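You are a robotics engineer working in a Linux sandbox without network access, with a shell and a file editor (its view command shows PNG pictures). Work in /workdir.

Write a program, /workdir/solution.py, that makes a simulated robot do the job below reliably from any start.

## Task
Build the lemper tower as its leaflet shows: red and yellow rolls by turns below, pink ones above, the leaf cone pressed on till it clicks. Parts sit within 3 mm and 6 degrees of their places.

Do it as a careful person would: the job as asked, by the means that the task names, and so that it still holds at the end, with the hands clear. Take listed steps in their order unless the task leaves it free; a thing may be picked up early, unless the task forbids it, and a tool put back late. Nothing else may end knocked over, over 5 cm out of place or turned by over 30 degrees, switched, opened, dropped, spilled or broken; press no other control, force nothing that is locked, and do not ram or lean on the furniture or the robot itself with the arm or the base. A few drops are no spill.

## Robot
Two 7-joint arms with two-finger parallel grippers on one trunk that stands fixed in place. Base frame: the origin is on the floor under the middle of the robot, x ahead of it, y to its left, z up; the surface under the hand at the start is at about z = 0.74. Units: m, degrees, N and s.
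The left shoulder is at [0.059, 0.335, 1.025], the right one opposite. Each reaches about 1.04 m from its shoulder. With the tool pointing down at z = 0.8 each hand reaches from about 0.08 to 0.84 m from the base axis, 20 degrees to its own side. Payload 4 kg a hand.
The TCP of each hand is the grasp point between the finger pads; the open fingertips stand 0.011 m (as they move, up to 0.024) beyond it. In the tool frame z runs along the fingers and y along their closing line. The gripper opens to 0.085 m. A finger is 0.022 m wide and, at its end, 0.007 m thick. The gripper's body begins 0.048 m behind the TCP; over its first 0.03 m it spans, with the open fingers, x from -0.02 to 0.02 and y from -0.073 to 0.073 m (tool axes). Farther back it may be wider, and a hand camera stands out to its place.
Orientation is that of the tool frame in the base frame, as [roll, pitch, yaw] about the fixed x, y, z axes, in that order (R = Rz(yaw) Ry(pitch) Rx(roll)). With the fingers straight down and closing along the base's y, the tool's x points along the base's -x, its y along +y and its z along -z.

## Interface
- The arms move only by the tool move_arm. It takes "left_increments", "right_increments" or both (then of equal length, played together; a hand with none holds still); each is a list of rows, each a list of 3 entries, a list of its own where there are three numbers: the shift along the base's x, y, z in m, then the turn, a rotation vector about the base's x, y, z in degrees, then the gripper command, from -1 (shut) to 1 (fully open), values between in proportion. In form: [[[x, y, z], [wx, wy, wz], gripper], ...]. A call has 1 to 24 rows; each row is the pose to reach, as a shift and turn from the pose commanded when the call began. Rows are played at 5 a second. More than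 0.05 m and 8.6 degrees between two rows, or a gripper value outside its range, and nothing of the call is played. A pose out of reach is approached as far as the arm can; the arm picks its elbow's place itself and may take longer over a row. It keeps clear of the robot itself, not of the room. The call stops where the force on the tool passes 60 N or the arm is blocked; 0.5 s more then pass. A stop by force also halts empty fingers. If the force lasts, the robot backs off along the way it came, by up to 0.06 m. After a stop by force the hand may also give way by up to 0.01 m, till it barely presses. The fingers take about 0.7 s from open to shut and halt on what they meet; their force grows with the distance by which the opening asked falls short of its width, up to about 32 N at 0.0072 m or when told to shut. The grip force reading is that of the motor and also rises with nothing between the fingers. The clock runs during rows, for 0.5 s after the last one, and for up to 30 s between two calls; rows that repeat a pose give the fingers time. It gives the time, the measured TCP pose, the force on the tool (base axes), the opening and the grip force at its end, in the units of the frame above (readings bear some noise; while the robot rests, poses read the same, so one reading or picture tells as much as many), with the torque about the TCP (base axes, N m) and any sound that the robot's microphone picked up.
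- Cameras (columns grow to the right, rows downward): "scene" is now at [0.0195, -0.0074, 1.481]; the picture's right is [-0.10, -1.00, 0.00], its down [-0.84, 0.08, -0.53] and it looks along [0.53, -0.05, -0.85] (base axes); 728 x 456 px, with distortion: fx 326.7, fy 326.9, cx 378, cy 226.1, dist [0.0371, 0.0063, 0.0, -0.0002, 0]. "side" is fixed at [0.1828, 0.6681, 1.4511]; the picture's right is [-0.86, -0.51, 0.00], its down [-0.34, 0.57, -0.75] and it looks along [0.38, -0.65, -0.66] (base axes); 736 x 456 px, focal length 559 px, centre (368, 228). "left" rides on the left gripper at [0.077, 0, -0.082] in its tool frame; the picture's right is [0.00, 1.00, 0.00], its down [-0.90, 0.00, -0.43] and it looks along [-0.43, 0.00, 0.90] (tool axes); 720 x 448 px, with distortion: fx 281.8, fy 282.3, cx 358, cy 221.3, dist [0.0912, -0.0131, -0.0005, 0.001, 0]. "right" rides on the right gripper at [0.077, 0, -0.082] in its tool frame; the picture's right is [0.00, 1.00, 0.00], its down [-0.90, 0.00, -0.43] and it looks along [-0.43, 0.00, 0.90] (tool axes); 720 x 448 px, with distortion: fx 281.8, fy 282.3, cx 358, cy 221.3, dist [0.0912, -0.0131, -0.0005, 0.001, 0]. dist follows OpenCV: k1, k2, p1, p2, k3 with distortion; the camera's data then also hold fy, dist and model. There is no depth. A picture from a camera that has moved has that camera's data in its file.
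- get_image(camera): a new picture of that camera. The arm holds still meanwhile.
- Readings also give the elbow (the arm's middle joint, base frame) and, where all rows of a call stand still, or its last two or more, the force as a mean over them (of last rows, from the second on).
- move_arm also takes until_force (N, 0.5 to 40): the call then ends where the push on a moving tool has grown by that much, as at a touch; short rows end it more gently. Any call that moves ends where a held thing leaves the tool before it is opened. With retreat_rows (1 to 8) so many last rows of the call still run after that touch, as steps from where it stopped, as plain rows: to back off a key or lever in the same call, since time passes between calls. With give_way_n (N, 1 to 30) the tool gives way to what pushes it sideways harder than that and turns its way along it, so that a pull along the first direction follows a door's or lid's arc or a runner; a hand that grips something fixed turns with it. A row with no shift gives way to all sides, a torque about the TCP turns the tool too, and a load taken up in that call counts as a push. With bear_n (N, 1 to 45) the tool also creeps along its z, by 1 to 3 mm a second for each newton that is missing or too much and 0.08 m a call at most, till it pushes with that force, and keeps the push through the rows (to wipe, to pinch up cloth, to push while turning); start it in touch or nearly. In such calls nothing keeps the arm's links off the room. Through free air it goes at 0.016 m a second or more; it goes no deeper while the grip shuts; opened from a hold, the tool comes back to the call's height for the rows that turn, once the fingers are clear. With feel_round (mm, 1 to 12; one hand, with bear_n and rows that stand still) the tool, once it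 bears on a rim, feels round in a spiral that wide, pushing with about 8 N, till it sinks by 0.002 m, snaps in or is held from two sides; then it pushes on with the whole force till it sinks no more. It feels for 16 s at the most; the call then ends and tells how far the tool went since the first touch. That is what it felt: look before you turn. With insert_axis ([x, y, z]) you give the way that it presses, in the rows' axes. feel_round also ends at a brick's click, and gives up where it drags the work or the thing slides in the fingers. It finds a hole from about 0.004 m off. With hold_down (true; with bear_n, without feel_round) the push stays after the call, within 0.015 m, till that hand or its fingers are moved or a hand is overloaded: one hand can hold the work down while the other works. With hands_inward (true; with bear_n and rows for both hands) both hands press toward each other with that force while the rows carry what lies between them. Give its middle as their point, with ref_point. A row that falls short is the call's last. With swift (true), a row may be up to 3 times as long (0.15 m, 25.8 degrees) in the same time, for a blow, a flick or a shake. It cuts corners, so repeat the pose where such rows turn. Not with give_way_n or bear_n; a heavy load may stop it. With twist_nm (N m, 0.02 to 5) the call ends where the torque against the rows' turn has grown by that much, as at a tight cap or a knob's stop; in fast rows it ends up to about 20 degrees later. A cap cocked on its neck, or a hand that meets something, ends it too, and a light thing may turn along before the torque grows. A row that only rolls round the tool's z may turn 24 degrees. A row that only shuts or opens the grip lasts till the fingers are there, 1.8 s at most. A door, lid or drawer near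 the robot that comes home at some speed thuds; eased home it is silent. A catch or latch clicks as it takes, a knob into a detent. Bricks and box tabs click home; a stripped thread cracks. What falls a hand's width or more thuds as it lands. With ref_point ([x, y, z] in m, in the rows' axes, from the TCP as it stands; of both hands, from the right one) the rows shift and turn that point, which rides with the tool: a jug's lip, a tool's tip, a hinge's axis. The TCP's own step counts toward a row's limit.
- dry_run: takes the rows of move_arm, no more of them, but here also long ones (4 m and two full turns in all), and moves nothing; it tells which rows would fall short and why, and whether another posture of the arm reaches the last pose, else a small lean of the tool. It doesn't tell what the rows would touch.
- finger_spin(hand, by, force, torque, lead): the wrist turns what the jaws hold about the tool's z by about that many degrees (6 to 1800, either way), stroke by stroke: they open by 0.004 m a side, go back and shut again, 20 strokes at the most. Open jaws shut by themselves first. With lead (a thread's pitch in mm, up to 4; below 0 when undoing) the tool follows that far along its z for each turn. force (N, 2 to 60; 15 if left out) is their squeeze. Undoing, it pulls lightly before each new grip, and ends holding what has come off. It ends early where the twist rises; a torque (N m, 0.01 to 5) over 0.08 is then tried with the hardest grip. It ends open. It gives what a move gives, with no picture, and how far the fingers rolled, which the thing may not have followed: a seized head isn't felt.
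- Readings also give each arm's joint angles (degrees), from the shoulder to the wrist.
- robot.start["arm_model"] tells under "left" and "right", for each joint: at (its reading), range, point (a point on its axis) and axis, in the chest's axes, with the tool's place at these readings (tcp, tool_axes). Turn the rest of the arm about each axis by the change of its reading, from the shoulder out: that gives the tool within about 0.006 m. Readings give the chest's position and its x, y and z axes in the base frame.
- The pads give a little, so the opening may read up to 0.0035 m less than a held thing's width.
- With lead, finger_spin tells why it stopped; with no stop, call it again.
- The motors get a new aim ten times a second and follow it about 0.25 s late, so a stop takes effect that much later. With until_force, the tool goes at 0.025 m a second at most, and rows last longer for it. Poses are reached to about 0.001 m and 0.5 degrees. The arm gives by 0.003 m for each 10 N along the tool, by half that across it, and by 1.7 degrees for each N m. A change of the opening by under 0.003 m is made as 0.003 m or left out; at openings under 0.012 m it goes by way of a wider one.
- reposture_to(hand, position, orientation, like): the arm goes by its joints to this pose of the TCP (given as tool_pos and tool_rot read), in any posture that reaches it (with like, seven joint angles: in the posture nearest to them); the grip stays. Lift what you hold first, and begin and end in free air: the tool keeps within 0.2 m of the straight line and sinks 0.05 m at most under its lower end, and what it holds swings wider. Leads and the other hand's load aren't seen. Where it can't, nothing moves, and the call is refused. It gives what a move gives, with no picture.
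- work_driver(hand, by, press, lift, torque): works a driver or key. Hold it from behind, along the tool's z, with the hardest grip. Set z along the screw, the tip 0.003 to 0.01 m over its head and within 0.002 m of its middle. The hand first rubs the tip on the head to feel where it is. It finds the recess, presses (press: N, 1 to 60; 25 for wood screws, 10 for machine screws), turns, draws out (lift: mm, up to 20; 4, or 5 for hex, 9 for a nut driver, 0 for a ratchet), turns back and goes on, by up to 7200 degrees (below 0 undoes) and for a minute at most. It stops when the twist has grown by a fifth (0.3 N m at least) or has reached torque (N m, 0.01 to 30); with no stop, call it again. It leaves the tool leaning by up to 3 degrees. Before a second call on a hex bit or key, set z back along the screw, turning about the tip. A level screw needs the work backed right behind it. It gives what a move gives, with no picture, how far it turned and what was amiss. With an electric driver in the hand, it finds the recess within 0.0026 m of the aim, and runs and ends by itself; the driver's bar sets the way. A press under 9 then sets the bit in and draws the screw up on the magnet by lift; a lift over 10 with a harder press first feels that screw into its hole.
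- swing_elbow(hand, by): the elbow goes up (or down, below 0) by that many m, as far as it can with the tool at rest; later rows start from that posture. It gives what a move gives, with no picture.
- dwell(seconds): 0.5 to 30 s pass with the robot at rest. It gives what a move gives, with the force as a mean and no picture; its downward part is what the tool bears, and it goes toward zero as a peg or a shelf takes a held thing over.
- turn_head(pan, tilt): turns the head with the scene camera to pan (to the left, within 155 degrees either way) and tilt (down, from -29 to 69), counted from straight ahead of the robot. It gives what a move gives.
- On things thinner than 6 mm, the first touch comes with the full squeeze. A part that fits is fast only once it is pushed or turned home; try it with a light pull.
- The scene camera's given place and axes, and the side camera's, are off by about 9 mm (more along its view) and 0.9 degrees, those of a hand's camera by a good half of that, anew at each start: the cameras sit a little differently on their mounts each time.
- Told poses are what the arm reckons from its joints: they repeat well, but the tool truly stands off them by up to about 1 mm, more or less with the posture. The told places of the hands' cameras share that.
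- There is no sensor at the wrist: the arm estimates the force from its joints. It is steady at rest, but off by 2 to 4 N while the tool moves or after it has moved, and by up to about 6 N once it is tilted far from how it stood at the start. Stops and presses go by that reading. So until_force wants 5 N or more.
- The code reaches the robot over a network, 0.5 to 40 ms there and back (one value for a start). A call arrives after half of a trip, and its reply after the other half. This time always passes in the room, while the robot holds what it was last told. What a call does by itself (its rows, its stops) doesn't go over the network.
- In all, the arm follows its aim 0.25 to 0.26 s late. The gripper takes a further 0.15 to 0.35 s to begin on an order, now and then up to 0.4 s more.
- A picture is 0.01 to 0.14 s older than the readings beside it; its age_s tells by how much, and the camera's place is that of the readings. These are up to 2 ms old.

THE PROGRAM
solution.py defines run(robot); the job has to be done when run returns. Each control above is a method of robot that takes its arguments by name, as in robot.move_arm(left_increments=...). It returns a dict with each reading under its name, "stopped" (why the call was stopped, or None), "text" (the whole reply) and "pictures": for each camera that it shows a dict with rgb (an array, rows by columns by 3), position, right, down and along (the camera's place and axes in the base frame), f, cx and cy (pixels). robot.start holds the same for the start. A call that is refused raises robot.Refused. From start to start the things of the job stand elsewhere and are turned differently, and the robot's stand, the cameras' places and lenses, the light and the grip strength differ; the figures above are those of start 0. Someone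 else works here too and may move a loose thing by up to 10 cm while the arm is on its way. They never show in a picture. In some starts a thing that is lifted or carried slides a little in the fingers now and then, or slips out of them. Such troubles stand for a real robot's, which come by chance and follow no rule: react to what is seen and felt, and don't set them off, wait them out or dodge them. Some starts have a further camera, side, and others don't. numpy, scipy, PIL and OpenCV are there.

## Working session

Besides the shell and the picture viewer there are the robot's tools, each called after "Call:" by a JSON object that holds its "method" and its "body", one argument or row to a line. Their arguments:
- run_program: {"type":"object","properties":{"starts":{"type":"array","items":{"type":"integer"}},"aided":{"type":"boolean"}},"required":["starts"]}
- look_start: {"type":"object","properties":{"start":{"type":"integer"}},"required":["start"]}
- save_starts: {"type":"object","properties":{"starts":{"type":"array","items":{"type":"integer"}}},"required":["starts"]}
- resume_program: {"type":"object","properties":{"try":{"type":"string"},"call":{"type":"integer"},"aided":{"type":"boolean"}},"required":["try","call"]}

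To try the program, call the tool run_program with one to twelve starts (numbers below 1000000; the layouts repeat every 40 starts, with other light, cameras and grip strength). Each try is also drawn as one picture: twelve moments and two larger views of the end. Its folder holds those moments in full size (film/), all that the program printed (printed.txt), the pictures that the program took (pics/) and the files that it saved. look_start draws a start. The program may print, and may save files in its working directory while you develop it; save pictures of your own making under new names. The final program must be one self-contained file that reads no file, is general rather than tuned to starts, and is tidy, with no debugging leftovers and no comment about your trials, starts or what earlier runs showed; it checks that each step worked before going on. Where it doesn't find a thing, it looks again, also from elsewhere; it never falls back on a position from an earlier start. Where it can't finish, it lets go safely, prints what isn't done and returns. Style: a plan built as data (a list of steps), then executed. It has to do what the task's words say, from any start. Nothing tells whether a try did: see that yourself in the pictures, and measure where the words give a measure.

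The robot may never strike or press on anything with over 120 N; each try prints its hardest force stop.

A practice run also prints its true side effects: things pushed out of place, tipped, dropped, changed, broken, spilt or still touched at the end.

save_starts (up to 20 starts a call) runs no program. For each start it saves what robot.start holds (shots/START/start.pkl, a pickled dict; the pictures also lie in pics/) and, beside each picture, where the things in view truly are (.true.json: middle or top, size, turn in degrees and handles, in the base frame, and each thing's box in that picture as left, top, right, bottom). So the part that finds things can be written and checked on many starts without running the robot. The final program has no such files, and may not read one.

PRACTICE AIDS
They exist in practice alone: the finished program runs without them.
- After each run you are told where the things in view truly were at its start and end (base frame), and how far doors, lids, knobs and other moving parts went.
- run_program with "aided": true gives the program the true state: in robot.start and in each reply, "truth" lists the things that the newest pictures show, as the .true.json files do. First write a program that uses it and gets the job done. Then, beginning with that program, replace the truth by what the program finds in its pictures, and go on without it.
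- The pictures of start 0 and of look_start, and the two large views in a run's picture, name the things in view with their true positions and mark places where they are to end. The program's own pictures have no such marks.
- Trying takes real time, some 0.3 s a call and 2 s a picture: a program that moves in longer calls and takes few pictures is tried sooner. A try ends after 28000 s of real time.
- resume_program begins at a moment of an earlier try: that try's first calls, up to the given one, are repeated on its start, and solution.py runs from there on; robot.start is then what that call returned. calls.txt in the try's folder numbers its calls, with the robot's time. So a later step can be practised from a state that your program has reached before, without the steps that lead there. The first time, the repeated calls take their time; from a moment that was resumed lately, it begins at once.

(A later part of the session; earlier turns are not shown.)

```bash
cd /workdir && cat src/10_head.py src/20_view.py src/30_shapes.py
```

```text
"""Builds the lemper tower: red and yellow rolls by turns on the base, the spacer, the upper
tier, pink rolls over the yellow ones, and the leaf cone pressed on till it clicks.

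The parts are found by fitting their known shapes to the hand cameras' pictures. Lengths are in
metres, angles in degrees, and poses are 4 x 4 matrices in the robot's base frame.
"""
from collections import namedtuple
from dataclasses import dataclass
from functools import cached_property, lru_cache
from itertools import product

import cv2
import numpy as np
from scipy import ndimage
from scipy.spatial.transform import Rotation

TABLE_Z = 0.740
BOARD_Z = 0.749
BOARD_SIZE = (0.245, 0.860)
WORK_AREA = ((0.10, 1.00), (-0.84, 0.84))

X, Y, Z = np.eye(3)
DOWN = np.diag([-1.0, 1, -1, 1])


class Trouble(Exception):
    """An attempt went wrong; the step may be tried again."""


# ---------------------------------------------------------------------------------- geometry

def unit(v):
    return v / np.maximum(np.linalg.norm(v, axis=-1, keepdims=True), 1e-12)


def pose(position=(0, 0, 0), rotation=np.eye(3)):
    matrix = np.eye(4)
    matrix[:3, :3], matrix[:3, 3] = rotation, position
    return matrix


def turn(axis, degrees):
    return pose(rotation=cv2.Rodrigues(np.asarray(axis, float) * np.radians(degrees))[0])


def twist(step):
    """The pose for a shift and a rotation vector in radians."""
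    return pose(step[:3], cv2.Rodrigues(np.array(step[3:], float))[0])


def inverse(p):
    return np.linalg.inv(p)


def apply(p, points):
    return np.asarray(points) @ p[:3, :3].T + p[:3, 3]


def shifted(p, shift):
    return pose(shift) @ p


def turned(p, axis, degrees, pivot=None):
    """The pose turned about an axis of the base frame through the pivot (its own origin)."""
    pivot = p[:3, 3] if pivot is None else np.asarray(pivot)
    return pose(pivot) @ turn(axis, degrees) @ pose(-pivot) @ p


def rotvec(start, end):
    """The turn from one pose to another, in base axes and degrees."""
    return Rotation.from_matrix(end[:3, :3] @ start[:3, :3].T).as_rotvec(degrees=True)


def distance(a, b):
    return float(np.linalg.norm(a[:3, 3] - b[:3, 3]))


def swing(a, b):
    return float(np.linalg.norm(rotvec(a, b)))


def angle(u, v):
    return float(np.degrees(np.arccos(np.clip(unit(u) @ unit(v), -1, 1))))


def tilt(p):
    return angle(p[:3, 2], Z)


def heading(v):
    return float(np.degrees(np.arctan2(v[1], v[0])))


def wrap(degrees, period=360):
    return (degrees + period / 2) % period - period / 2


def ramp(value, low, high):
    return np.clip((value - low) / (high - low), 0, 1)


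def spokes(count):
    a = (np.arange(count) + 0.5) * 2 * np.pi / count
    return np.c_[np.cos(a), np.sin(a), np.zeros(count)]


def box_points(low, high, step):
    """Points on the faces of a box."""
    axes = [np.linspace(a, b, max(2, int(np.ceil((b - a) / step)) + 1)) for a, b in zip(low, high)]
    grid = np.stack(np.meshgrid(*axes), -1).reshape(-1, 3)
    return grid[(np.isclose(grid, low) | np.isclose(grid, high)).any(1)]


def behind_boxes(eye, points, boxes):
    """Which points a box, given by two corners, hides from the eye."""
    boxes = np.asarray(boxes)
    rays = points - eye
    rays = np.where(np.abs(rays) < 1e-9, 1e-9, rays)
    t = (boxes[:, :, None, :] - eye) / rays
    near, far = t.min(1).max(-1), t.max(1).min(-1)
    return ((near < far) & (near < 1) & (far > 0)).any(0)


def finger_reach(opening):
    """How far the fingertips stand beyond the tool's point."""
    return np.interp(opening, [0, 0.025, 0.046, 0.065, 0.085], [0.024, 0.0235, 0.0215, 0.0175, 0.011])


def gripper_boxes(opening):
    """The hand's outline as boxes in the tool frame; the first two are the finger pads."""
    half, tip = opening / 2, finger_reach(opening)
    finger = [((-0.011, half, tip - 0.0375), (0.011, half + 0.0075, tip)),
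              ((-0.014, half + 0.002, tip - 0.045), (0.014, half + 0.016, tip - 0.031)),
              ((-0.019, half - 0.002, tip - 0.060), (0.019, half + 0.031, tip - 0.040)),
              ((-0.020, 0.0, -0.095), (0.020, 0.073, -0.048))]
    boxes = []
    for (x0, y0, z0), (x1, y1, z1) in finger:
        boxes += [((x0, y0, z0), (x1, y1, z1)), ((x0, -y1, z0), (x1, -y0, z1))]
    return np.array(boxes + [((-0.054, -0.018, -0.120), (-0.030, 0.018, -0.084)),
                             ((-0.038, -0.038, -0.150), (0.038, 0.038, -0.097)),
                             ((0.062, -0.015, -0.115), (0.099, 0.015, -0.083)),
                             ((0.0, -0.046, -0.175), (0.086, 0.046, -0.146)),
                             ((-0.046, -0.046, -0.360), (0.046, 0.046, -0.150))])


# ---------------------------------------------------------------------------------- pictures

COLOURS = ("table", "wood", "bamboo", "green", "red", "yellow", "pink", "white", "dark")
TABLE, WOOD, BAMBOO, GREEN, RED, YELLOW, PINK, WHITE, DARK = range(len(COLOURS))
WOOD_CHROMA = np.array([0.25, -0.40])
TABLE_CHROMA = np.array([-0.155, 0.03])


def log_colours(rgb):
    """ln(R/G), ln(B/G) and ln(G) of each pixel."""
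    red, green, blue = np.log(cv2.GaussianBlur(rgb, (0, 0), 0.7) + 6).transpose(2, 0, 1)
    return red - green, blue - green, green


class Camera:
    """What is learnt about one camera: how it sits on its mount, and its colour cast."""

    def __init__(self):
        self.mount = np.eye(4)
        self.counts = np.zeros((200, 200))

    def cast(self, a, b, light):
        """The chroma shift that puts the board's and the table's colours where they belong."""
        lit = light > 4.0
        self.counts += np.histogram2d(a[lit], b[lit], 200, [(-1, 1)] * 2)[0]
        density = np.sqrt(ndimage.gaussian_filter(self.counts, 1.5))
        shifts = np.mgrid[-15:16, -15:16].reshape(2, -1).T
        wood, table = (density[tuple((shifts + np.floor(c * 100 + 100).astype(int)).T)]
                       for c in (WOOD_CHROMA, TABLE_CHROMA))
        return shifts[np.argmax(wood * table)] / 100

    def classify(self, rgb):
        """How much each pixel looks like each of COLOURS, from 0 to 1."""
        a, b, light = log_colours(rgb)
        da, db = self.cast(a, b, light) + WOOD_CHROMA
        a, b = a - da, b - db
        table = ramp(np.hypot(a + 0.41, b - 0.42), 0.15, 0.09) * ramp(light, 3.6, 4.0)
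        brown = ramp(np.abs(b + 0.03), 0.30, 0.20) * ramp(light, 3.4, 3.8)
        wood = brown * ramp(a, -0.085, -0.045) * ramp(a, 0.25, 0.15)
        maps = [table,
                wood,
                brown * ramp(a, -0.045, -0.085) * ramp(a, -0.30, -0.22) + wood / 2,
                ramp(a, -0.17, -0.29) * ramp(b + a, -0.02, -0.16),
                ramp(a, 0.35, 0.55),
                ramp(b, -0.35, -0.6) * ramp(a, -0.26, -0.16),
                ramp(a + b, 0.25, 0.45) * ramp(b, 0.2, 0.33) * ramp(a, 0.55, 0.40),
                ramp(np.hypot(a + 0.2, b - 0.27), 0.22, 0.12) * ramp(light, 4.5, 4.9),
                ramp(light, 4.4, 3.9)]
        return np.stack(maps, -1).astype(np.float32)


class View:
    """A hand camera's picture, with the camera's place and the hand that is in the way."""

    def __init__(self, picture, camera, tool, opening):
        self.camera, self.tool, self.opening = camera, tool, opening
        axes = np.array([picture["right"], picture["down"], picture["along"]], float).T
        self.told = pose(picture["position"], Rotation.from_matrix(axes).as_matrix())
        self.focal = np.array([picture["f"], picture.get("fy", picture["f"])])
        self.centre = np.array([picture["cx"], picture["cy"]])
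        self.dist = np.array(picture.get("dist", np.zeros(5)), float)
        rgb = picture["rgb"].astype(np.float32)
        self.size = np.array(rgb.shape[1::-1])
        self.rgb = cv2.GaussianBlur(rgb, (0, 0), 0.6)
        self.maps = (camera.classify(rgb) * 255).astype(np.uint8)

    @property
    def pose(self):
        return self.told @ self.camera.mount

    @property
    def eye(self):
        return self.pose[:3, 3]

    def pixels(self, local):
        """The pixels of points that are given in the camera's own frame."""
        xy = local[..., :2] / np.maximum(local[..., 2:], 1e-3)
        x, y = xy[..., 0], xy[..., 1]
        k1, k2, p1, p2, k3 = self.dist
        r = np.minimum(x * x + y * y, 3.0)
        gain = 1 + r * (k1 + r * (k2 + r * k3))
        bent = np.stack([x * gain + 2 * p1 * x * y + p2 * (r + 2 * x * x),
                         y * gain + 2 * p2 * x * y + p1 * (r + 2 * y * y)], -1)
        return bent * self.focal + self.centre

    def project(self, points):
        return self.pixels(apply(inverse(self.pose), points))

    def on_level(self, pixels, z):
        """Where the rays of these pixels meet the level z."""
        matrix = np.array([[self.focal[0], 0, self.centre[0]], [0, self.focal[1], self.centre[1]], [0, 0, 1]])
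        xy = cv2.undistortPoints(np.array(pixels, float).reshape(-1, 1, 2), matrix, self.dist).reshape(-1, 2)
        rays = np.c_[xy, np.ones(len(xy))] @ self.pose[:3, :3].T
        return self.eye + rays * ((z - self.eye[2]) / np.minimum(rays[:, 2], -1e-3))[:, None]

    def inside(self, pixels, border=3):
        return ((pixels > border) & (pixels < self.size - 1 - border)).all(-1)

    def colour(self, pixels, which):
        """How much the pixels look like the colour, or each like its own colour."""
        at = np.clip(np.rint(pixels), 0, self.size - 1).astype(int)
        return self.maps[at[..., 1], at[..., 0], which] / 255

    def sees(self, points, others=()):
        """Which points lie in the picture and behind neither the hand nor one of the things."""
        seen = self.inside(self.project(points))
        eye = self.eye
        screens = [(self.tool, gripper_boxes(self.opening)[:8] + [[-0.002], [0.002]])]
        if len(points):
            middle = points.mean(0)
            ray, spread = unit(middle - eye), np.linalg.norm(points - middle, axis=1).max()
            for thing in others:
                offset = thing.pose[:3, 3] - eye
                if offset @ offset - (offset @ ray) ** 2 < (spread + thing.shape.size) ** 2:
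                    screens.append((thing.pose, thing.shape.screens))
        for place, boxes in screens:
            back = inverse(place)
            seen[seen] = ~behind_boxes(apply(back, eye), apply(back, points[seen]), boxes)
        return seen

    def cover(self, things):
        """The pixels that show the things, with a little to spare."""
        mask = np.zeros(self.size[::-1], np.uint8)
        for thing in things:
            r, top = thing.shape.post
            for corners in (thing.shape.corners, box_points((-r, -r, 0), (r, r, top), 1)):
                local = apply(inverse(self.pose) @ thing.pose, corners)
                if local[:, 2].min() > 0.02:
                    cv2.fillConvexPoly(mask, cv2.convexHull(np.rint(self.pixels(local)).astype(np.int32)), 1)
        return cv2.dilate(mask, np.ones((9, 9))) > 0


# ------------------------------------------------------------------------------------ shapes

ANY = -1
Edges = namedtuple("Edges", "points along outward inner outer")
Skin = namedtuple("Skin", "points normals colours")
Grip = namedtuple("Grip", "tool width opening cost")


def edges(points, along, outward, inner, outer=ANY, keep=slice(None)):
    """Samples of a visible edge, with the colours on its inner and its outer side."""
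    count = len(points)
    return Edges(points[keep], *(np.broadcast_to(v, (count, 3))[keep] for v in (along, outward)),
                 *(np.broadcast_to(c, count)[keep] for c in (inner, outer)))


def joined(parts):
    return type(parts[0])(*(np.concatenate(column) for column in zip(*parts)))


def facing(eye, points, normals):
    return (unit(eye - points) * normals).sum(-1)


def bore_edges(eye, radius, z, side):
    """The dark mouth of a bore in an end face that looks along side * Z."""
    out = spokes(20)
    points = out * radius + z * Z
    return edges(points, np.cross(Z, out), out, DARK, keep=facing(eye, points, side * Z) > 0.4)


def lathe(profile, step):
    """Evenly spread points and normals on a solid of revolution; profile lists (radius, z)."""
    points, normals = [], []
    for (r0, z0), (r1, z1) in zip(profile, profile[1:]):
        length = np.hypot(r1 - r0, z1 - z0)
        rings = max(1, round(length / step))
        for t in (np.arange(rings) + 0.5) / rings:
            radius = r0 + t * (r1 - r0)
            out = spokes(max(3, round(2 * np.pi * radius * length / rings / step ** 2)))
            points.append(out * radius + (z0 + t * (z1 - z0)) * Z)
            normals.append((out * (z1 - z0) - (r1 - r0) * Z) / length)
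    return np.concatenate(points), np.concatenate(normals)


def grip_on(point, frame, lean, bite, width, cost=0.0, play=0.007):
    """The jaws close along the frame's y; their tips reach bite past the point, leaning from its z."""
    tool = pose(point) @ frame @ turn(Y, lean) @ DOWN @ pose((bite - finger_reach(width)) * Z)
    return Grip(tool, width, width + 2 * play, cost)


class Convex:
    """A convex part: corners span it, paint() colours it, marks() are the edges drawn on it.

    rests are the ways it may lie, twins the turns that leave it looking the same. It is sought
    where its cue colour shows on one of its levels. screens are boxes that stand for what it hides.
    """
    step, size, blob, scan, period, post = 0.004, 0.04, 0.008, (0.018, 0.003, 15), 180, (0, 0)
    soft, round, steady, sure = False, True, 2, 0.40

    @property
    def solid(self):
        return self.skin.points

    def pressed(self, axis, opening):
        """The shape that it has between jaws that close along this axis."""
        return self

    def square(self, place):
        """The same pose, spun so that the shape's grips suit the way it lies."""
        if not 20 < tilt(place) < 160:
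            return place
        return place @ turn(Z, wrap(heading(place[2, :3]), 180))

    def outline(self, eye):
        ahead = unit(self.corners.mean(0) - eye)
        across = np.linalg.svd(ahead[None])[2][1:]
        rays = self.corners - eye
        flat = rays @ across.T / (rays @ ahead)[:, None]
        loop = self.corners[cv2.convexHull(flat.astype(np.float32), returnPoints=False)[:, 0]]
        steps = np.roll(loop, -1, 0) - loop
        lengths = np.linalg.norm(steps - np.outer(steps @ ahead, ahead), axis=1)
        run = np.r_[0, np.cumsum(lengths)]
        at = np.arange(0.001, run[-1], 0.0025)
        k = np.searchsorted(run, at) - 1
        points = loop[k] + steps[k] * ((at - run[k]) / lengths[k])[:, None]
        outward = unit(np.cross(steps[k], points - eye))
        outward *= np.sign(((points - self.corners.mean(0)) * outward).sum(1))[:, None]
        return edges(points, unit(steps[k]), outward, self.paint(points))

    def edges(self, eye):
        return joined([self.outline(eye), *self.marks(eye)])

    def visible(self, eye):
        """How much of its area each point of the skin shows to the eye."""
        return np.maximum(facing(eye, self.skin.points, self.skin.normals) - 0.15, 0)


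class Roll(Convex):
    """A soft roll lies along its y; the diamond on its band looks along its z."""
    count, levels, taper = 3, (0.030,), 0.915
    soft, round, steady, sure = True, False, 4, 0.5
    core = np.array([0.038, 0.060, 0.034])

    def __init__(self, colour, squash=np.ones(3)):
        self.name, self.cue = f"{COLOURS[colour]} roll", colour
        self.half = np.array([0.0201, 0.0298, 0.0175]) * squash
        self.band, self.diamond = 0.017 * squash[1], np.array([0.0117, 0.0084]) * squash[:2]
        ring, _ = self.section(40)
        rings = ((self.band, 1), (self.half[1], self.taper))
        self.corners = np.concatenate([ring * scale + side * y * Y for y, scale in rings for side in (1, -1)])
        ring, normals = self.section(32)
        points = [ring * (1 if abs(y) < self.band else 0.95) + y * Y for y in np.arange(-0.028, 0.029, self.step)]
        normals = [normals] * len(points)
        cap = np.array(list(product(np.arange(-0.014, 0.015, self.step), [0], np.arange(-0.012, 0.013, self.step))))
        for side in (1, -1):
            points.append(cap + side * self.half[1] * Y)
            normals.append(np.tile(side * Y, (len(cap), 1)))
        points = np.concatenate(points)
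        self.skin = Skin(points, np.concatenate(normals), self.paint(points))
        self.screens = np.array([(-self.half * s, self.half * s) for s in ((1, 1, 0.7), (0.7, 1, 1))])
        normals = np.repeat([Z, X, -Z, -X], 5, 0)
        points = normals * self.half + np.outer(np.tile((-0.0115, -0.003, 0, 0.003, 0.0115), 4), Y)
        self.band_spots = points, normals, self.paint(points) == colour
        self.rests = [*(turn(Y, a) for a in (0, 90, 180, 270)), turn(X, 90)]
        self.twins = [np.eye(4), turn(Z, 180)]
        frames = ((turn(Z, 90), 0.0), (np.eye(4), 1.5), (turn(X, 90), 0.5))
        self.grips = [grip_on((0, 0, 0), frame, lean, bite, width, cost + extra, play)
                      for (frame, cost), width in zip(frames, self.core) for lean in range(0, 360, 15)
                      for bite, extra, play in ((0.007, 0, 0.007), (0.002, 1, 0.005))]

    def square(self, place):
        return place

    def pressed(self, axis, opening):
        closing = np.abs(axis) > 0.8
        return Roll(self.cue, np.where(closing, np.minimum(opening / self.core, 1), 1))

    def section(self, count):
        """Evenly spaced points round the band, with their normals."""
        out = spokes(360)[:, [0, 2, 1]]
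        out /= ((np.abs(out) ** 3).sum(1) ** (1 / 3))[:, None]
        run = np.cumsum(np.linalg.norm((np.roll(out, -1, 0) - out) * self.half, axis=1))
        out = out[np.searchsorted(run, (np.arange(count) + 0.5) / count * run[-1])]
        return out * self.half, unit(out * np.abs(out) / self.half)

    def paint(self, points):
        x, y, z = points.T
        diamond = (np.abs(x) / self.diamond[0] + np.abs(y) / self.diamond[1] < 1) & (z > 0)
        leaf = (np.abs(y) > self.band) | ((np.abs(x) < 0.005) & (z < 0))
        return np.where(leaf, GREEN, np.where(diamond, WHITE, self.cue))

    def marks(self, eye):
        ring, normals = self.section(48)
        for side in (1, -1):
            points = ring + side * self.band * Y
            yield edges(points, np.cross(Y, normals), side * Y, self.cue, GREEN, facing(eye, points, normals) > 0.3)
        t = np.linspace(0.2, 0.8, 4)[:, None]
        for sx, sy in product((1, -1), repeat=2):
            a, b = sx * self.diamond[0] * X, sy * self.diamond[1] * Y
            points = a + t * (b - a)
            points[:, 2] = self.half[2] * (1 - np.abs(points[:, 0] / self.half[0]) ** 3) ** (1 / 3)
            yield edges(points, unit(b - a), unit(a + b), WHITE, self.cue, facing(eye, points, Z) > 0.35)


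class Spacer(Convex):
    """A tube along its z, about its middle."""
    name, count, cue, levels, step = "spacer", 1, BAMBOO, (0.018, 0.057), 0.003
    radius, length, bore = 0.0126, 0.058, 0.00645

    def __init__(self):
        r, h = self.radius, self.length / 2
        self.corners = np.concatenate([spokes(36) * r + z * Z for z in (-h, h)])
        points, normals = lathe([(0, -h), (r, -h), (r, h), (0, h)], self.step)
        self.skin = Skin(points, normals, self.paint(points))
        self.screens = np.array([((-0.011, -0.011, -h), (0.011, 0.011, h))])
        self.rests = [np.eye(4), turn(Y, 90)]
        self.twins = [turn(Z, a) @ turn(Y, b) for a in range(0, 360, 30) for b in (0, 180)]
        self.grips = [grip_on(z * Z, np.eye(4), side * lean, bite, 2 * r, cost)
                      for side in (1, -1) for lean in (0, 30, 40, 50, 60, 75, 90)
                      for z, bite, cost in ((0.014, 0.010, 0), (0.012, 0.003, 0.7), (0.0, 0.007, 0.3))]

    def paint(self, points):
        return np.where(np.hypot(points[:, 0], points[:, 1]) < self.bore, DARK, BAMBOO)

    def marks(self, eye):
        out = spokes(32)
        for side in (1, -1):
            z = side * self.length / 2
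            points = out * self.radius + z * Z
            yield bore_edges(eye, self.bore, z, side)
            yield edges(points, np.cross(Z, out), out, BAMBOO,
                        keep=(facing(eye, points, side * Z) > 0.3) & (facing(eye, points, out) > 0.1))


class Cone(Convex):
    """The leaf cone stands on its gold collar, its tip along its z."""
    name, count, cue, levels, size, period = "cone", 1, GREEN, (0.024,), 0.08, 360
    radius, collar, leaf, length, bore = 0.0194, 0.0183, 0.0202, 0.075, 0.0063

    def __init__(self):
        profile = [(self.radius, 0), (self.leaf, self.collar), (0.0005, self.length)]
        self.corners = np.concatenate([spokes(48) * r + z * Z for r, z in profile])
        points, normals = lathe([(0, 0), *profile], self.step)
        self.skin = Skin(points, normals, self.paint(points))
        self.screens = np.array([((-r, -r, 0), (r, r, z)) for r, z in ((0.017, 0.027), (0.009, 0.05), (0.003, 0.07))])
        self.rests = [np.eye(4), turn(Y, 108), turn(Y, 90)]
        self.twins = [turn(Z, a) for a in range(0, 360, 30)]
        self.grips = [grip_on(z * Z, np.eye(4), side * lean, bite, 2 * self.leaf, cost)
                      for side in (1, -1) for lean in (35, 45, 55, 65, 75, 90, 105, 120)
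                      for z, bite, cost in ((0.013, 0.010, 0), (0.014, 0.004, 0.7))]

    def paint(self, points):
        gold = np.where(np.hypot(points[:, 0], points[:, 1]) < self.bore, DARK, YELLOW)
        return np.where(points[:, 2] < self.collar - 1e-5, gold, GREEN)

    def marks(self, eye):
        out = spokes(48)
        points = out * self.leaf + self.collar * Z
        yield edges(points, np.cross(Z, out), -Z, GREEN, YELLOW, facing(eye, points, out) > 0.3)
        yield bore_edges(eye, self.bore, 0, -1)


class Tray:
    """A round tray with fenced pockets about a post. Its first pocket lies along its x."""
    count, cue, levels, step, blob, scan = 1, BAMBOO, (0.013,), 0.004, 0.045, (0.036, 0.003, 3)
    soft, round, steady, sure = False, False, 1, 0.5
    wall, half_width, half_length = 0.0032, 0.02265, 0.03355

    def __init__(self):
        x0, x1, y = self.reach - self.half_length, self.reach + self.half_length, self.half_width
        long, short = np.arange(x0 + 0.005, x1 - 0.005, self.step), np.arange(-0.016, 0.0161, self.step)
        walls = [(np.outer(long, X) + side * y * Y, Y) for side in (1, -1)]
        walls += [(np.outer(short, Y) + x * X, X) for x in (x0, x1)]
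        r, top = self.post
        self.period, self.size = 360 / self.pockets, max(self.radius, top)
        self.twins = [turn(Z, k * self.period) for k in range(self.pockets)]
        self.lines = np.concatenate([apply(t, line) for t in self.twins for line, _ in walls])
        self.across = np.concatenate([np.tile(apply(t, a), (len(line), 1)) for t in self.twins for line, a in walls])
        disc = [np.array([a, b, 0]) * self.radius for a, b in ((0.92, 0.38), (0.7, 0.7), (0.38, 0.92))]
        self.screens = np.array([((-r, -r, 0), (r, r, top))] + [(-c, c + (self.floor - 0.002) * Z) for c in disc])
        self.corners = np.concatenate([spokes(48) * self.radius + z * Z for z in (0, self.rim)])
        self.rests = [np.eye(4)]
        beside = np.concatenate([self.lines + side * 0.009 * self.across for side in (1, -1)])
        beside = beside[np.abs(np.linalg.norm(beside, axis=1) - self.radius / 2 - 0.005) < self.radius / 2 - 0.015]
        points = np.r_[self.lines + (self.floor + self.fence) / 2 * Z, beside[::2] + self.floor * Z]
        colours = np.where(np.arange(len(points)) < len(self.lines), GREEN, BAMBOO)
        self.skin = Skin(points, np.tile(Z, (len(points), 1)), colours)
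        profile = [(self.radius, 0), (self.radius, self.rim), (self.radius - 0.006, self.rim),
                   (self.radius - 0.006, self.floor), (r, self.floor), (r, top), (0, top)]
        self.solid = np.r_[lathe(profile, 0.005)[0], self.lines + self.fence * Z]

    def pressed(self, axis, opening):
        return self

    def square(self, place):
        return place

    def visible(self, eye):
        return ~behind_boxes(eye, self.skin.points, self.screens[:1]) * 1.0

    def edges(self, eye):
        parts = []
        for side in (1, -1):
            outward = side * self.across
            points = self.lines + outward * self.wall / 2
            points[:, 2] = np.where(facing(eye, points, outward) > 0, self.floor, self.fence)
            rays = eye - points
            at_rim = points + rays * ((self.rim - points[:, 2]) / rays[:, 2])[:, None]
            clear = np.hypot(*(at_rim + 0.002 * outward)[:, :2].T) < self.radius - 0.006
            parts.append(edges(points, np.cross(Z, outward), outward, GREEN,
                               keep=clear & ~behind_boxes(eye, points, self.screens[:1])))
        return joined(parts)

    def seat(self, k):
        """The pose of a roll in pocket k."""
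        return turn(Z, k * self.period) @ pose((self.reach, 0, self.floor + Roll.core[2] / 2)) @ turn(Z, 90)


class Base(Tray):
    name, pockets, radius, rim, floor, fence = "base", 6, 0.1175, 0.021, 0.0128, 0.018
    reach, post = 0.0734, (0.006, 0.134)


class Tier(Tray):
    name, pockets, radius, rim, floor, fence = "upper tier", 3, 0.090, 0.016, 0.008, 0.0138
    reach, post = 0.0488, (0.0125, 0.048)

    def __init__(self):
        super().__init__()
        self.grips = [grip_on(0.034 * Z, turn(Z, yaw), lean, bite, 2 * self.post[0], cost)
                      for yaw in range(0, 120, 20) for lean, bite, cost in
                      ((0, 0.014, 0), (20, 0.012, 0.5), (-20, 0.012, 0.5), (35, 0.009, 1), (-35, 0.009, 1))]
```

```bash
cd /workdir && cat src/40_fit.py src/45_find.py src/47_terrain.py
```

```text
# ----------------------------------------------------------------------------- fitting shapes

@dataclass(eq=False)
class Thing:
    """A part that has been found, and the tray that it sits on."""
    shape: object
    pose: np.ndarray
    on: object = None

    @property
    def middle(self):
        return apply(self.pose, self.shape.corners.mean(0))


def find_edges(view, shape, place, reach, others):
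    """Looks across each expected edge, up to reach pixels, for the edge in the picture.

    Returns the shape's points, the edges' normals in the picture, the pixels found, their weights.
    """
    found = shape.edges(apply(inverse(place), view.eye))
    found = Edges(*(column[view.sees(apply(place, found.points), others)] for column in found))
    if not len(found.points):
        return found.points, np.zeros((0, 2)), np.zeros((0, 2)), np.zeros(0)
    pixels, ahead, out = (view.project(apply(place, found.points + 1e-4 * v))
                          for v in (0, found.along, found.outward))
    normals = unit(ahead - pixels)[:, ::-1] * (1, -1)
    normals *= np.sign(((out - pixels) * normals).sum(1))[:, None]
    offsets = np.arange(-np.ceil(reach) - 3, np.ceil(reach) + 3.1, 0.5)
    line = (pixels[:, None] + offsets[:, None] * normals[:, None]).astype(np.float32)
    rgb = cv2.remap(view.rgb, line[..., 0], line[..., 1], cv2.INTER_CUBIC, borderMode=cv2.BORDER_REPLICATE)

    def at(values, k):
        return values[:, 6 + k:values.shape[1] - 6 + k]

    def contrast(k):
        return np.linalg.norm(at(rgb, k + 1) - at(rgb, k - 1), axis=-1)

    inner = view.colour(line, found.inner[:, None])
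    outer = np.where(found.outer[:, None] == ANY, 1 - inner, view.colour(line, found.outer[:, None]))
    likely = (np.maximum.reduce([at(inner, k) for k in (-2, -3, -5)])
              * np.maximum.reduce([at(outer, k) for k in (3, 5)]))
    likely = np.maximum(likely, 0.2 * (found.outer[:, None] == ANY))
    before, here, after = contrast(-1), contrast(0), contrast(1)
    offsets = offsets[6:-6]
    strength = likely * ramp(here, 2, 14) * ((here >= before) & (here > after))
    best = np.arange(len(pixels)), np.argmax(strength * here ** 0.3 * np.exp(-(offsets / reach) ** 2), 1)
    bend = np.minimum(before - 2 * here + after, -1e-6)[best]
    offset = offsets[best[1]] + np.clip(0.25 * (before - after)[best] / bend, -0.5, 0.5)
    return found.points, normals, pixels + offset[:, None] * normals, strength[best]


def edge_slopes(view, place, points, normals):
    """How the edges move in the picture as the thing, and as the camera, shifts and turns."""
    to_camera = inverse(view.pose)
    world = apply(place, points)
    local = apply(to_camera, world)
    pixels = view.pixels(local)
    slope = np.stack([((view.pixels(local + 1e-5 * a) - pixels) * normals).sum(1) for a in (X, Y, Z)], 1) / 1e-5
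    outer = slope @ to_camera[:3, :3]
    return pixels, np.c_[outer, np.cross(world - place[:3, 3], outer)], -np.c_[slope, np.cross(local, slope)]


def fit(things, views, give, frame=np.eye(4), others=(), reaches=(6, 4, 3, 2, 1.5, 1.5), camera=None):
    """Moves the things, as one body, till their edges lie on those in the views.

    give tells how far the first thing's pose may be off: three shifts and three turns along the
    frame's axes. With a camera, its mount is fitted too. Returns the first thing's new pose and
    the share of the edges that were found.
    """
    axes = np.kron(np.eye(2), frame[:3, :3])
    give = np.r_[give[:3], np.radians(give[3:]), 0.006, 0.006, 0.015, [0.012] * 3]
    free = slice(12 if camera else 6)
    guess = place = things[0].pose
    share = 0.0
    for reach in reaches:
        matches = []
        for view, thing in product(views, things):
            offset = inverse(guess) @ thing.pose
            points, *rest = find_edges(view, thing.shape, place @ offset, reach, [o for o in others if o is not thing])
            matches.append((view, apply(offset, points), *rest))
        for _ in range(2):
            rows, gaps, weights = [], [], []
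            for view, points, normals, targets, strength in matches:
                pixels, own, mount = edge_slopes(view, place, points, normals)
                rows.append(np.c_[own @ axes, mount][:, free])
                gaps.append(((targets - pixels) * normals).sum(1))
                weights.append(strength)
            rows, gaps, weights = (np.concatenate(v) for v in (rows, gaps, weights))
            if len(gaps) < 12:
                return guess, 0.0
            share = float(np.mean((weights > 0.15) * np.exp(-(gaps / 1.2) ** 2)))
            weights = weights / (1 + (gaps / (0.35 * reach)) ** 2) ** 2 / 2
            off = np.r_[place[:3, 3] - guess[:3, 3], np.radians(rotvec(guess, place))] @ axes
            if camera:
                off = np.r_[off, camera.mount[:3, 3], np.radians(rotvec(np.eye(4), camera.mount))]
            step = np.linalg.solve(rows.T @ (rows * weights[:, None]) + np.diag(give[free] ** -2.0),
                                   rows.T @ (weights * gaps) - off / give[free] ** 2)
            move = twist(axes @ step[:6])
            place = pose(place[:3, 3] + move[:3, 3], move[:3, :3] @ place[:3, :3])
            if camera:
                camera.mount = camera.mount @ twist(step[6:])
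    return place, share


# ------------------------------------------------------------------------------ finding parts

CELL = 0.005
GRID = np.stack(np.meshgrid(*(np.arange(a, b, CELL) for a, b in WORK_AREA), [0], indexing="ij"), -1)[:, :, 0]
EVEN_FLOOR = np.full(GRID.shape[:2], BOARD_Z)
LOOSE = (0.008, 0.008, 0.005, 12, 12, 15)
LIKELY, SURE = 0.36, 0.5


def showing(shape, place, view, others):
    """The share of the shape that the view shows, times its scale there in pixels a millimetre."""
    weights = shape.visible(apply(inverse(place), view.eye))
    seen = view.sees(apply(place, shape.skin.points[weights > 0]), others)
    share = (weights[weights > 0] * seen).sum() / weights.sum()
    return share, view.focal[0] / np.linalg.norm(view.eye - place[:3, 3]) / 1000


def best_views(shape, place, views, others, count):
    """Up to so many views that show the shape well and from different sides, and their joint worth."""
    worth = np.array([share ** 2 * scale * (share > 0.3 and scale > 0.45)
                      for share, scale in (showing(shape, place, view, others) for view in views)])
    rays = unit(np.array([view.eye for view in views]) - place[:3, 3])
    chosen, left = [], worth.copy()
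    while len(chosen) < count and left.max() > 0:
        chosen.append(int(np.argmax(left)))
        left *= 0.4 + 0.6 * ramp(np.linalg.norm(rays - rays[chosen[-1]], axis=1), 0.1, 0.6)
        left[chosen] = 0
    return [views[k] for k in chosen], worth[chosen].sum()


def agreement(shape, place, views, others, shifts=np.zeros((1, 3))):
    """How well the views' colours match the shape's at this place, for each of the shifts."""
    hits, area = np.zeros((len(shifts), len(COLOURS))), np.full(len(COLOURS), 1e-9)
    for view in views:
        weights = shape.visible(apply(inverse(place), view.eye))
        keep = np.flatnonzero(weights)
        keep = keep[view.sees(apply(place, shape.skin.points[keep]), others)]
        points, colours = apply(place, shape.skin.points[keep]), shape.skin.colours[keep]
        moves = view.project(place[:3, 3] + shifts) - view.project(place[:3, 3])
        shares = np.eye(len(COLOURS))[colours] * weights[keep, None] / np.linalg.norm(view.eye - place[:3, 3])
        hits += view.colour(view.project(points) + moves[:, None], colours) @ shares
        area += shares.sum(0)
    return (hits / np.sqrt(area)).sum(1) / np.sqrt(area).sum()


def refine(shape, guess, views, others, give=LOOSE):
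    """The fitted pose and its merit, from 0 to 1."""
    place, share = fit([Thing(shape, guess)], views, give, others=others)
    return shape.square(place), float(np.sqrt(share) * agreement(shape, place, views, others)[0])


def band_match(roll, place, views, others):
    """How well the views show the band as broken by the diamond on top and by the gap below, from 0 to 1."""
    points, normals, banded = roll.band_spots
    hits = total = 1e-6
    for view in views:
        weights = np.maximum(facing(apply(inverse(place), view.eye), points, normals) - 0.2, 0)
        weights = weights * view.sees(apply(place, points), others)
        hits += weights @ (1 - np.abs(view.colour(view.project(apply(place, points)), roll.cue) - banded))
        total += weights.sum()
    return hits / total


def recognise(shape, guess, views, others, give=LOOSE):
    """Like refine, but also tries the other sides that a roll may have up."""
    if not isinstance(shape, Roll):
        return refine(shape, guess, views, others, give)
    fits = [refine(shape, guess @ flip, views, others, give) for flip in shape.rests[:4]]
    scores = [merit ** 0.5 * band_match(shape, place, views, others) ** 2 for place, merit in fits]
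    return fits[np.argmax(np.multiply(scores, (1.08, 1, 1, 1)))]


def in_hand(shape, inside, view):
    """A held thing's pose in the tool frame, or None. It was last at inside, but may have slid or swung."""
    shape, fits = shape.pressed(inside[1, :3], view.opening), []
    for x, z, degrees in product((0, -0.007, 0.007, -0.014, 0.014), (0, 0.007, 0.014, 0.021), (0, -15, 15)):
        guess = Thing(shape, view.tool @ pose(x * X + z * Z) @ turn(Y, degrees) @ inside)
        place, share = fit([guess], [view], (0.005, 0.001, 0.004, 0.7, 8, 1.5), view.tool, reaches=(10, 7, 5, 3, 2, 1.5))
        merit = share * agreement(shape, place, [view], [])[0] ** 0.5 * (0.9 if fits else 1) * (0.85 if degrees else 1)
        fits.append((merit, share, inverse(view.tool) @ place))
        if fits[0][1] > 0.6:
            break
    _, share, place = max(fits, key=lambda f: f[0])
    return place if share > 0.35 else None


def lying(shape, rest, point):
    """The pose in which the shape lies in this rest with its cue over the point."""
    corners = apply(rest, shape.corners)
    cue = apply(rest, shape.skin.points[shape.skin.colours == shape.cue].mean(0))
    return shifted(rest, (*(point[:2] - cue[:2]), point[2] - corners[:, 2].min()))


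def scan(shape, rest, point, views, others):
    """The best of the poses in one rest, turned and shifted about the point."""
    span, step, degrees = shape.scan
    shifts = np.array(list(product(*[np.arange(-span, span + 1e-6, step)] * 2, [0])))
    upright = rest[2, 2] > 0.99 and shape.round
    best = (-1, None)
    for yaw in [0] if upright else np.arange(0, shape.period, degrees):
        place = lying(shape, turn(Z, yaw) @ rest, point)
        scores = agreement(shape, place, views, others, shifts)
        best = max(best, (scores.max(), shifted(place, shifts[np.argmax(scores)])), key=lambda b: b[0])
    return best


def samples(views, points, colours, others=()):
    """For each view, how much the points look like each colour; nan where it shows the hand or a thing."""
    layers = np.full((len(colours), len(views), len(points)), np.nan, np.float32)
    for k, view in enumerate(views):
        seen = np.flatnonzero(np.linalg.norm(points - view.eye, axis=1) < 0.7)
        seen = seen[view.sees(points[seen])]
        column, row = np.rint(view.project(points[seen])).astype(int).T
        free = ~view.cover(others)[row, column]
        layers[:, k, seen[free]] = view.maps[row[free], column[free]][:, colours].T / 255
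    return layers


def top_view(views, level, colours, others=()):
    points = (GRID + np.multiply.outer(level, Z)).reshape(-1, 3)
    return samples(views, points, colours, others).reshape(len(colours), -1, *GRID.shape[:2])


def average(layers):
    return np.nansum(layers, 0) / (np.isfinite(layers).sum(0) + 0.3)


def grown(mask, margin):
    """The cells within the margin of the mask."""
    return ndimage.distance_transform_edt(~mask) * CELL <= margin if mask.any() else mask


def footprints(things, margin):
    """The grid's cells that lie under the things, or within the margin of them."""
    covered = np.zeros(GRID.shape[:2], np.uint8)
    for thing in things:
        cells = (apply(thing.pose, thing.shape.corners)[:, :2] - GRID[0, 0, :2]) / CELL
        cv2.fillConvexPoly(covered, cv2.convexHull(np.rint(cells[:, ::-1] * 16).astype(np.int32)), 1, shift=4)
    return grown(covered > 0, margin)


def seeds(shape, views, others, floor):
    """A map of where the shape's cue shows over the floor, apart from the things that are known."""
    others = [thing for thing in others if shape.cue == BAMBOO or not isinstance(thing.shape, Tray)]
    hints, area = np.zeros(floor.shape), np.isfinite(floor) & ~footprints(others, 0.005)
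    for level in shape.levels:
        cue = average(ramp(top_view(views, np.nan_to_num(floor) + level, [shape.cue], others)[0], 0.55, 0.95))
        hints = np.maximum(hints, ndimage.gaussian_filter(cue * area, shape.blob / CELL) * area)
    return hints


def identify(shape, point, views, others):
    """The pose and merit of the best match of the shape near a point that it may lie on."""
    middle = lying(shape, shape.rests[0], point)
    views, worth = best_views(shape, middle, views, others, 5)
    if not views:
        return middle, 0.0
    found = sorted((scan(shape, rest, point, views[:3], others) for rest in shape.rests), key=lambda f: -f[0])
    fits = [refine(shape, place, views, others) for score, place in found if score > max(0.35, 0.7 * found[0][0])]
    place, merit = max(fits, key=lambda f: f[1], default=(middle, 0.0))
    if merit > 0.8 * LIKELY:
        place, merit = recognise(shape, place, views, others)
    return place, merit * min(1, np.sqrt(worth * shape.size / 0.045))


def search(shape, views, others, wanted, floor):
    """Up to so many new things of this shape; floor tells the height at which each cell may bear one."""
    hints, found = seeds(shape, views, others, floor), []
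    for _ in range(wanted + 7):
        cell = np.unravel_index(np.argmax(hints), hints.shape)
        if hints[cell] < 0.06 or sum(merit > SURE for merit, _ in found) == wanted:
            break
        known = [*others, *(thing for _, thing in found)]
        place, merit = identify(shape, GRID[cell] + floor[cell] * Z, views, known)
        thing = Thing(shape, place)
        hints[np.linalg.norm(GRID - GRID[cell], axis=-1) < 2.5 * shape.blob] = 0
        if merit > LIKELY and all(np.linalg.norm(thing.middle - other.middle) > 0.025 for other in known):
            found.append((merit, thing))
            hints[footprints([thing], 0.012)] = 0
    return [thing for _, thing in sorted(found, key=lambda f: -f[0])[:wanted]]


# ----------------------------------------------------------------------------------- terrain

def largest(mask):
    labels, count = ndimage.label(mask)
    return labels == 1 + np.argmax(np.bincount(labels.ravel(), minlength=2)[1:]) if count else mask


def board_cells(evidence):
    """The cells of the board: where its rectangle covers the most evidence."""
    size = max(evidence.shape)
    best = (-np.inf, None)
    for degrees in np.arange(-90, 90, 0.5):
        matrix = cv2.getRotationMatrix2D((evidence.shape[1] / 2, evidence.shape[0] / 2), degrees, 1)
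        matrix[1, 2] += (size - evidence.shape[0]) / 2
        sums = cv2.blur(cv2.warpAffine(evidence, matrix, (size, size)), tuple(round(s / CELL) | 1 for s in BOARD_SIZE[::-1]))
        _, score, _, at = cv2.minMaxLoc(sums)
        best = max(best, (score, matrix - np.c_[np.zeros((2, 2)), at]), key=lambda b: b[0])
    rows, columns = np.indices(evidence.shape)
    offsets = np.stack([columns, rows, np.ones_like(rows)], -1) @ best[1].T * CELL
    return (np.abs(offsets) < np.array(BOARD_SIZE[::-1]) / 2).all(-1)


def cells_at(points):
    cells = np.rint((points[..., :2] - GRID[0, 0, :2]) / CELL).astype(int)
    return tuple(np.moveaxis(np.clip(cells, 0, np.array(GRID.shape[:2]) - 1), -1, 0))


class Terrain:
    """What is not a part: the table, the board, the leaflet and other clutter, as heights on the grid."""
    tall, leaflet_slope = 0.28, 3.0

    def __init__(self, views):
        table, white = top_view(views, TABLE_Z, [TABLE, WHITE])
        self.unseen = ~ndimage.binary_closing(np.isfinite(table).any(0), iterations=2)
        bare = ndimage.binary_opening((table > 0.7).any(0))
        outline = np.zeros(bare.shape, np.uint8)
        cv2.fillConvexPoly(outline, cv2.convexHull(np.argwhere(largest(bare))[:, ::-1].astype(np.int32)), 1)
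        self.table = outline > 0
        wood, table = top_view(views, BOARD_Z, [WOOD, TABLE])
        self.board = board_cells(((average(wood) - average(table)) * self.table).astype(np.float32))
        self.support = np.where(self.board, BOARD_Z, TABLE_Z)
        foreign = ndimage.binary_opening(self.table & ~bare & ~self.board & ~self.unseen, iterations=2)
        front = largest(foreign & (average(white) > 0.3))
        self.leaflet = np.maximum.accumulate(ndimage.binary_closing(front, iterations=4))
        self.area = grown(self.table, 0.02) & ~self.leaflet
        self.lay_out(np.zeros(bare.shape))

    def lay_out(self, clutter):
        """Sets the heights. The leaflet leans back from its foot."""
        leaflet = np.minimum(np.cumsum(self.leaflet, 0) * CELL * self.leaflet_slope, self.tall)
        self.taken = self.leaflet | (clutter > 0)
        self.heights = ndimage.maximum_filter(
            np.maximum(self.support, TABLE_Z + np.where(self.leaflet, leaflet, clutter)), 3)

    def rested(self, shape, place):
        """The pose, lifted where it would sink into the table or the board."""
        corners = apply(place, shape.corners)
        support = ndimage.minimum_filter(self.support, 5)[cells_at(corners)]
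        return shifted(place, max(0, (support - corners[:, 2]).max() - 0.0005) * Z)

    def ground(self, views, points, things):
        """Through which points some view sees the table or the board, and which points any view sees."""
        table, wood = samples(views, points, [TABLE, WOOD], things)
        board = grown(self.board, CELL)
        for layer, view in zip(wood, views):
            rays = points - view.eye
            layer *= board[cells_at(view.eye + rays * ((BOARD_Z - view.eye[2]) / np.minimum(rays[:, 2:], -1e-3)))]
        return (table + wood > 0.7).any(0), np.isfinite(table).any(0)

    def measure(self, views, things):
        """Gives the clutter, which is all that the things do not account for, the heights it may have."""
        inner = ~grown(~self.table, 0.01) & ~footprints(things, 0.003) & ~self.leaflet
        free, seen = self.ground(views, GRID[inner] + self.support[inner][:, None] * Z, things)
        clutter = np.zeros_like(inner)
        clutter[inner] = seen & ~free
        clutter = ndimage.binary_opening(clutter, np.ones((3, 3)))
        levels = np.r_[0.004:0.06:0.006, 0.06:self.tall:0.02]
        points = (GRID[clutter][:, None] + (TABLE_Z + levels)[:, None] * Z).reshape(-1, 3)
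        free = self.ground(views, points, things)[0].reshape(-1, len(levels))
        heights = np.zeros(inner.shape)
        heights[clutter] = np.where(free.any(1), levels[free.argmax(1)], self.tall)
        self.flatten_sieve(heights, average(top_view(views, TABLE_Z, [WOOD, YELLOW], things).sum(0)))
        self.lay_out(np.where(self.unseen, self.tall, heights))

    @staticmethod
    def flatten_sieve(heights, golden):
        """A small round golden patch is the sieve disc, which is flat but for its knob."""
        labels, count = ndimage.label(heights > 0)
        for patch in (labels == k + 1 for k in range(count)):
            middle, radius = cv2.minEnclosingCircle(GRID[patch][:, :2].astype(np.float32) * 1000)
            if 30 < radius < 55 and golden[patch].mean() > 0.3:
                knob = np.linalg.norm(GRID[patch][:, :2] * 1000 - middle, axis=1) < 10
                heights[patch] = np.where(knob, 0.021, 0.004)
```

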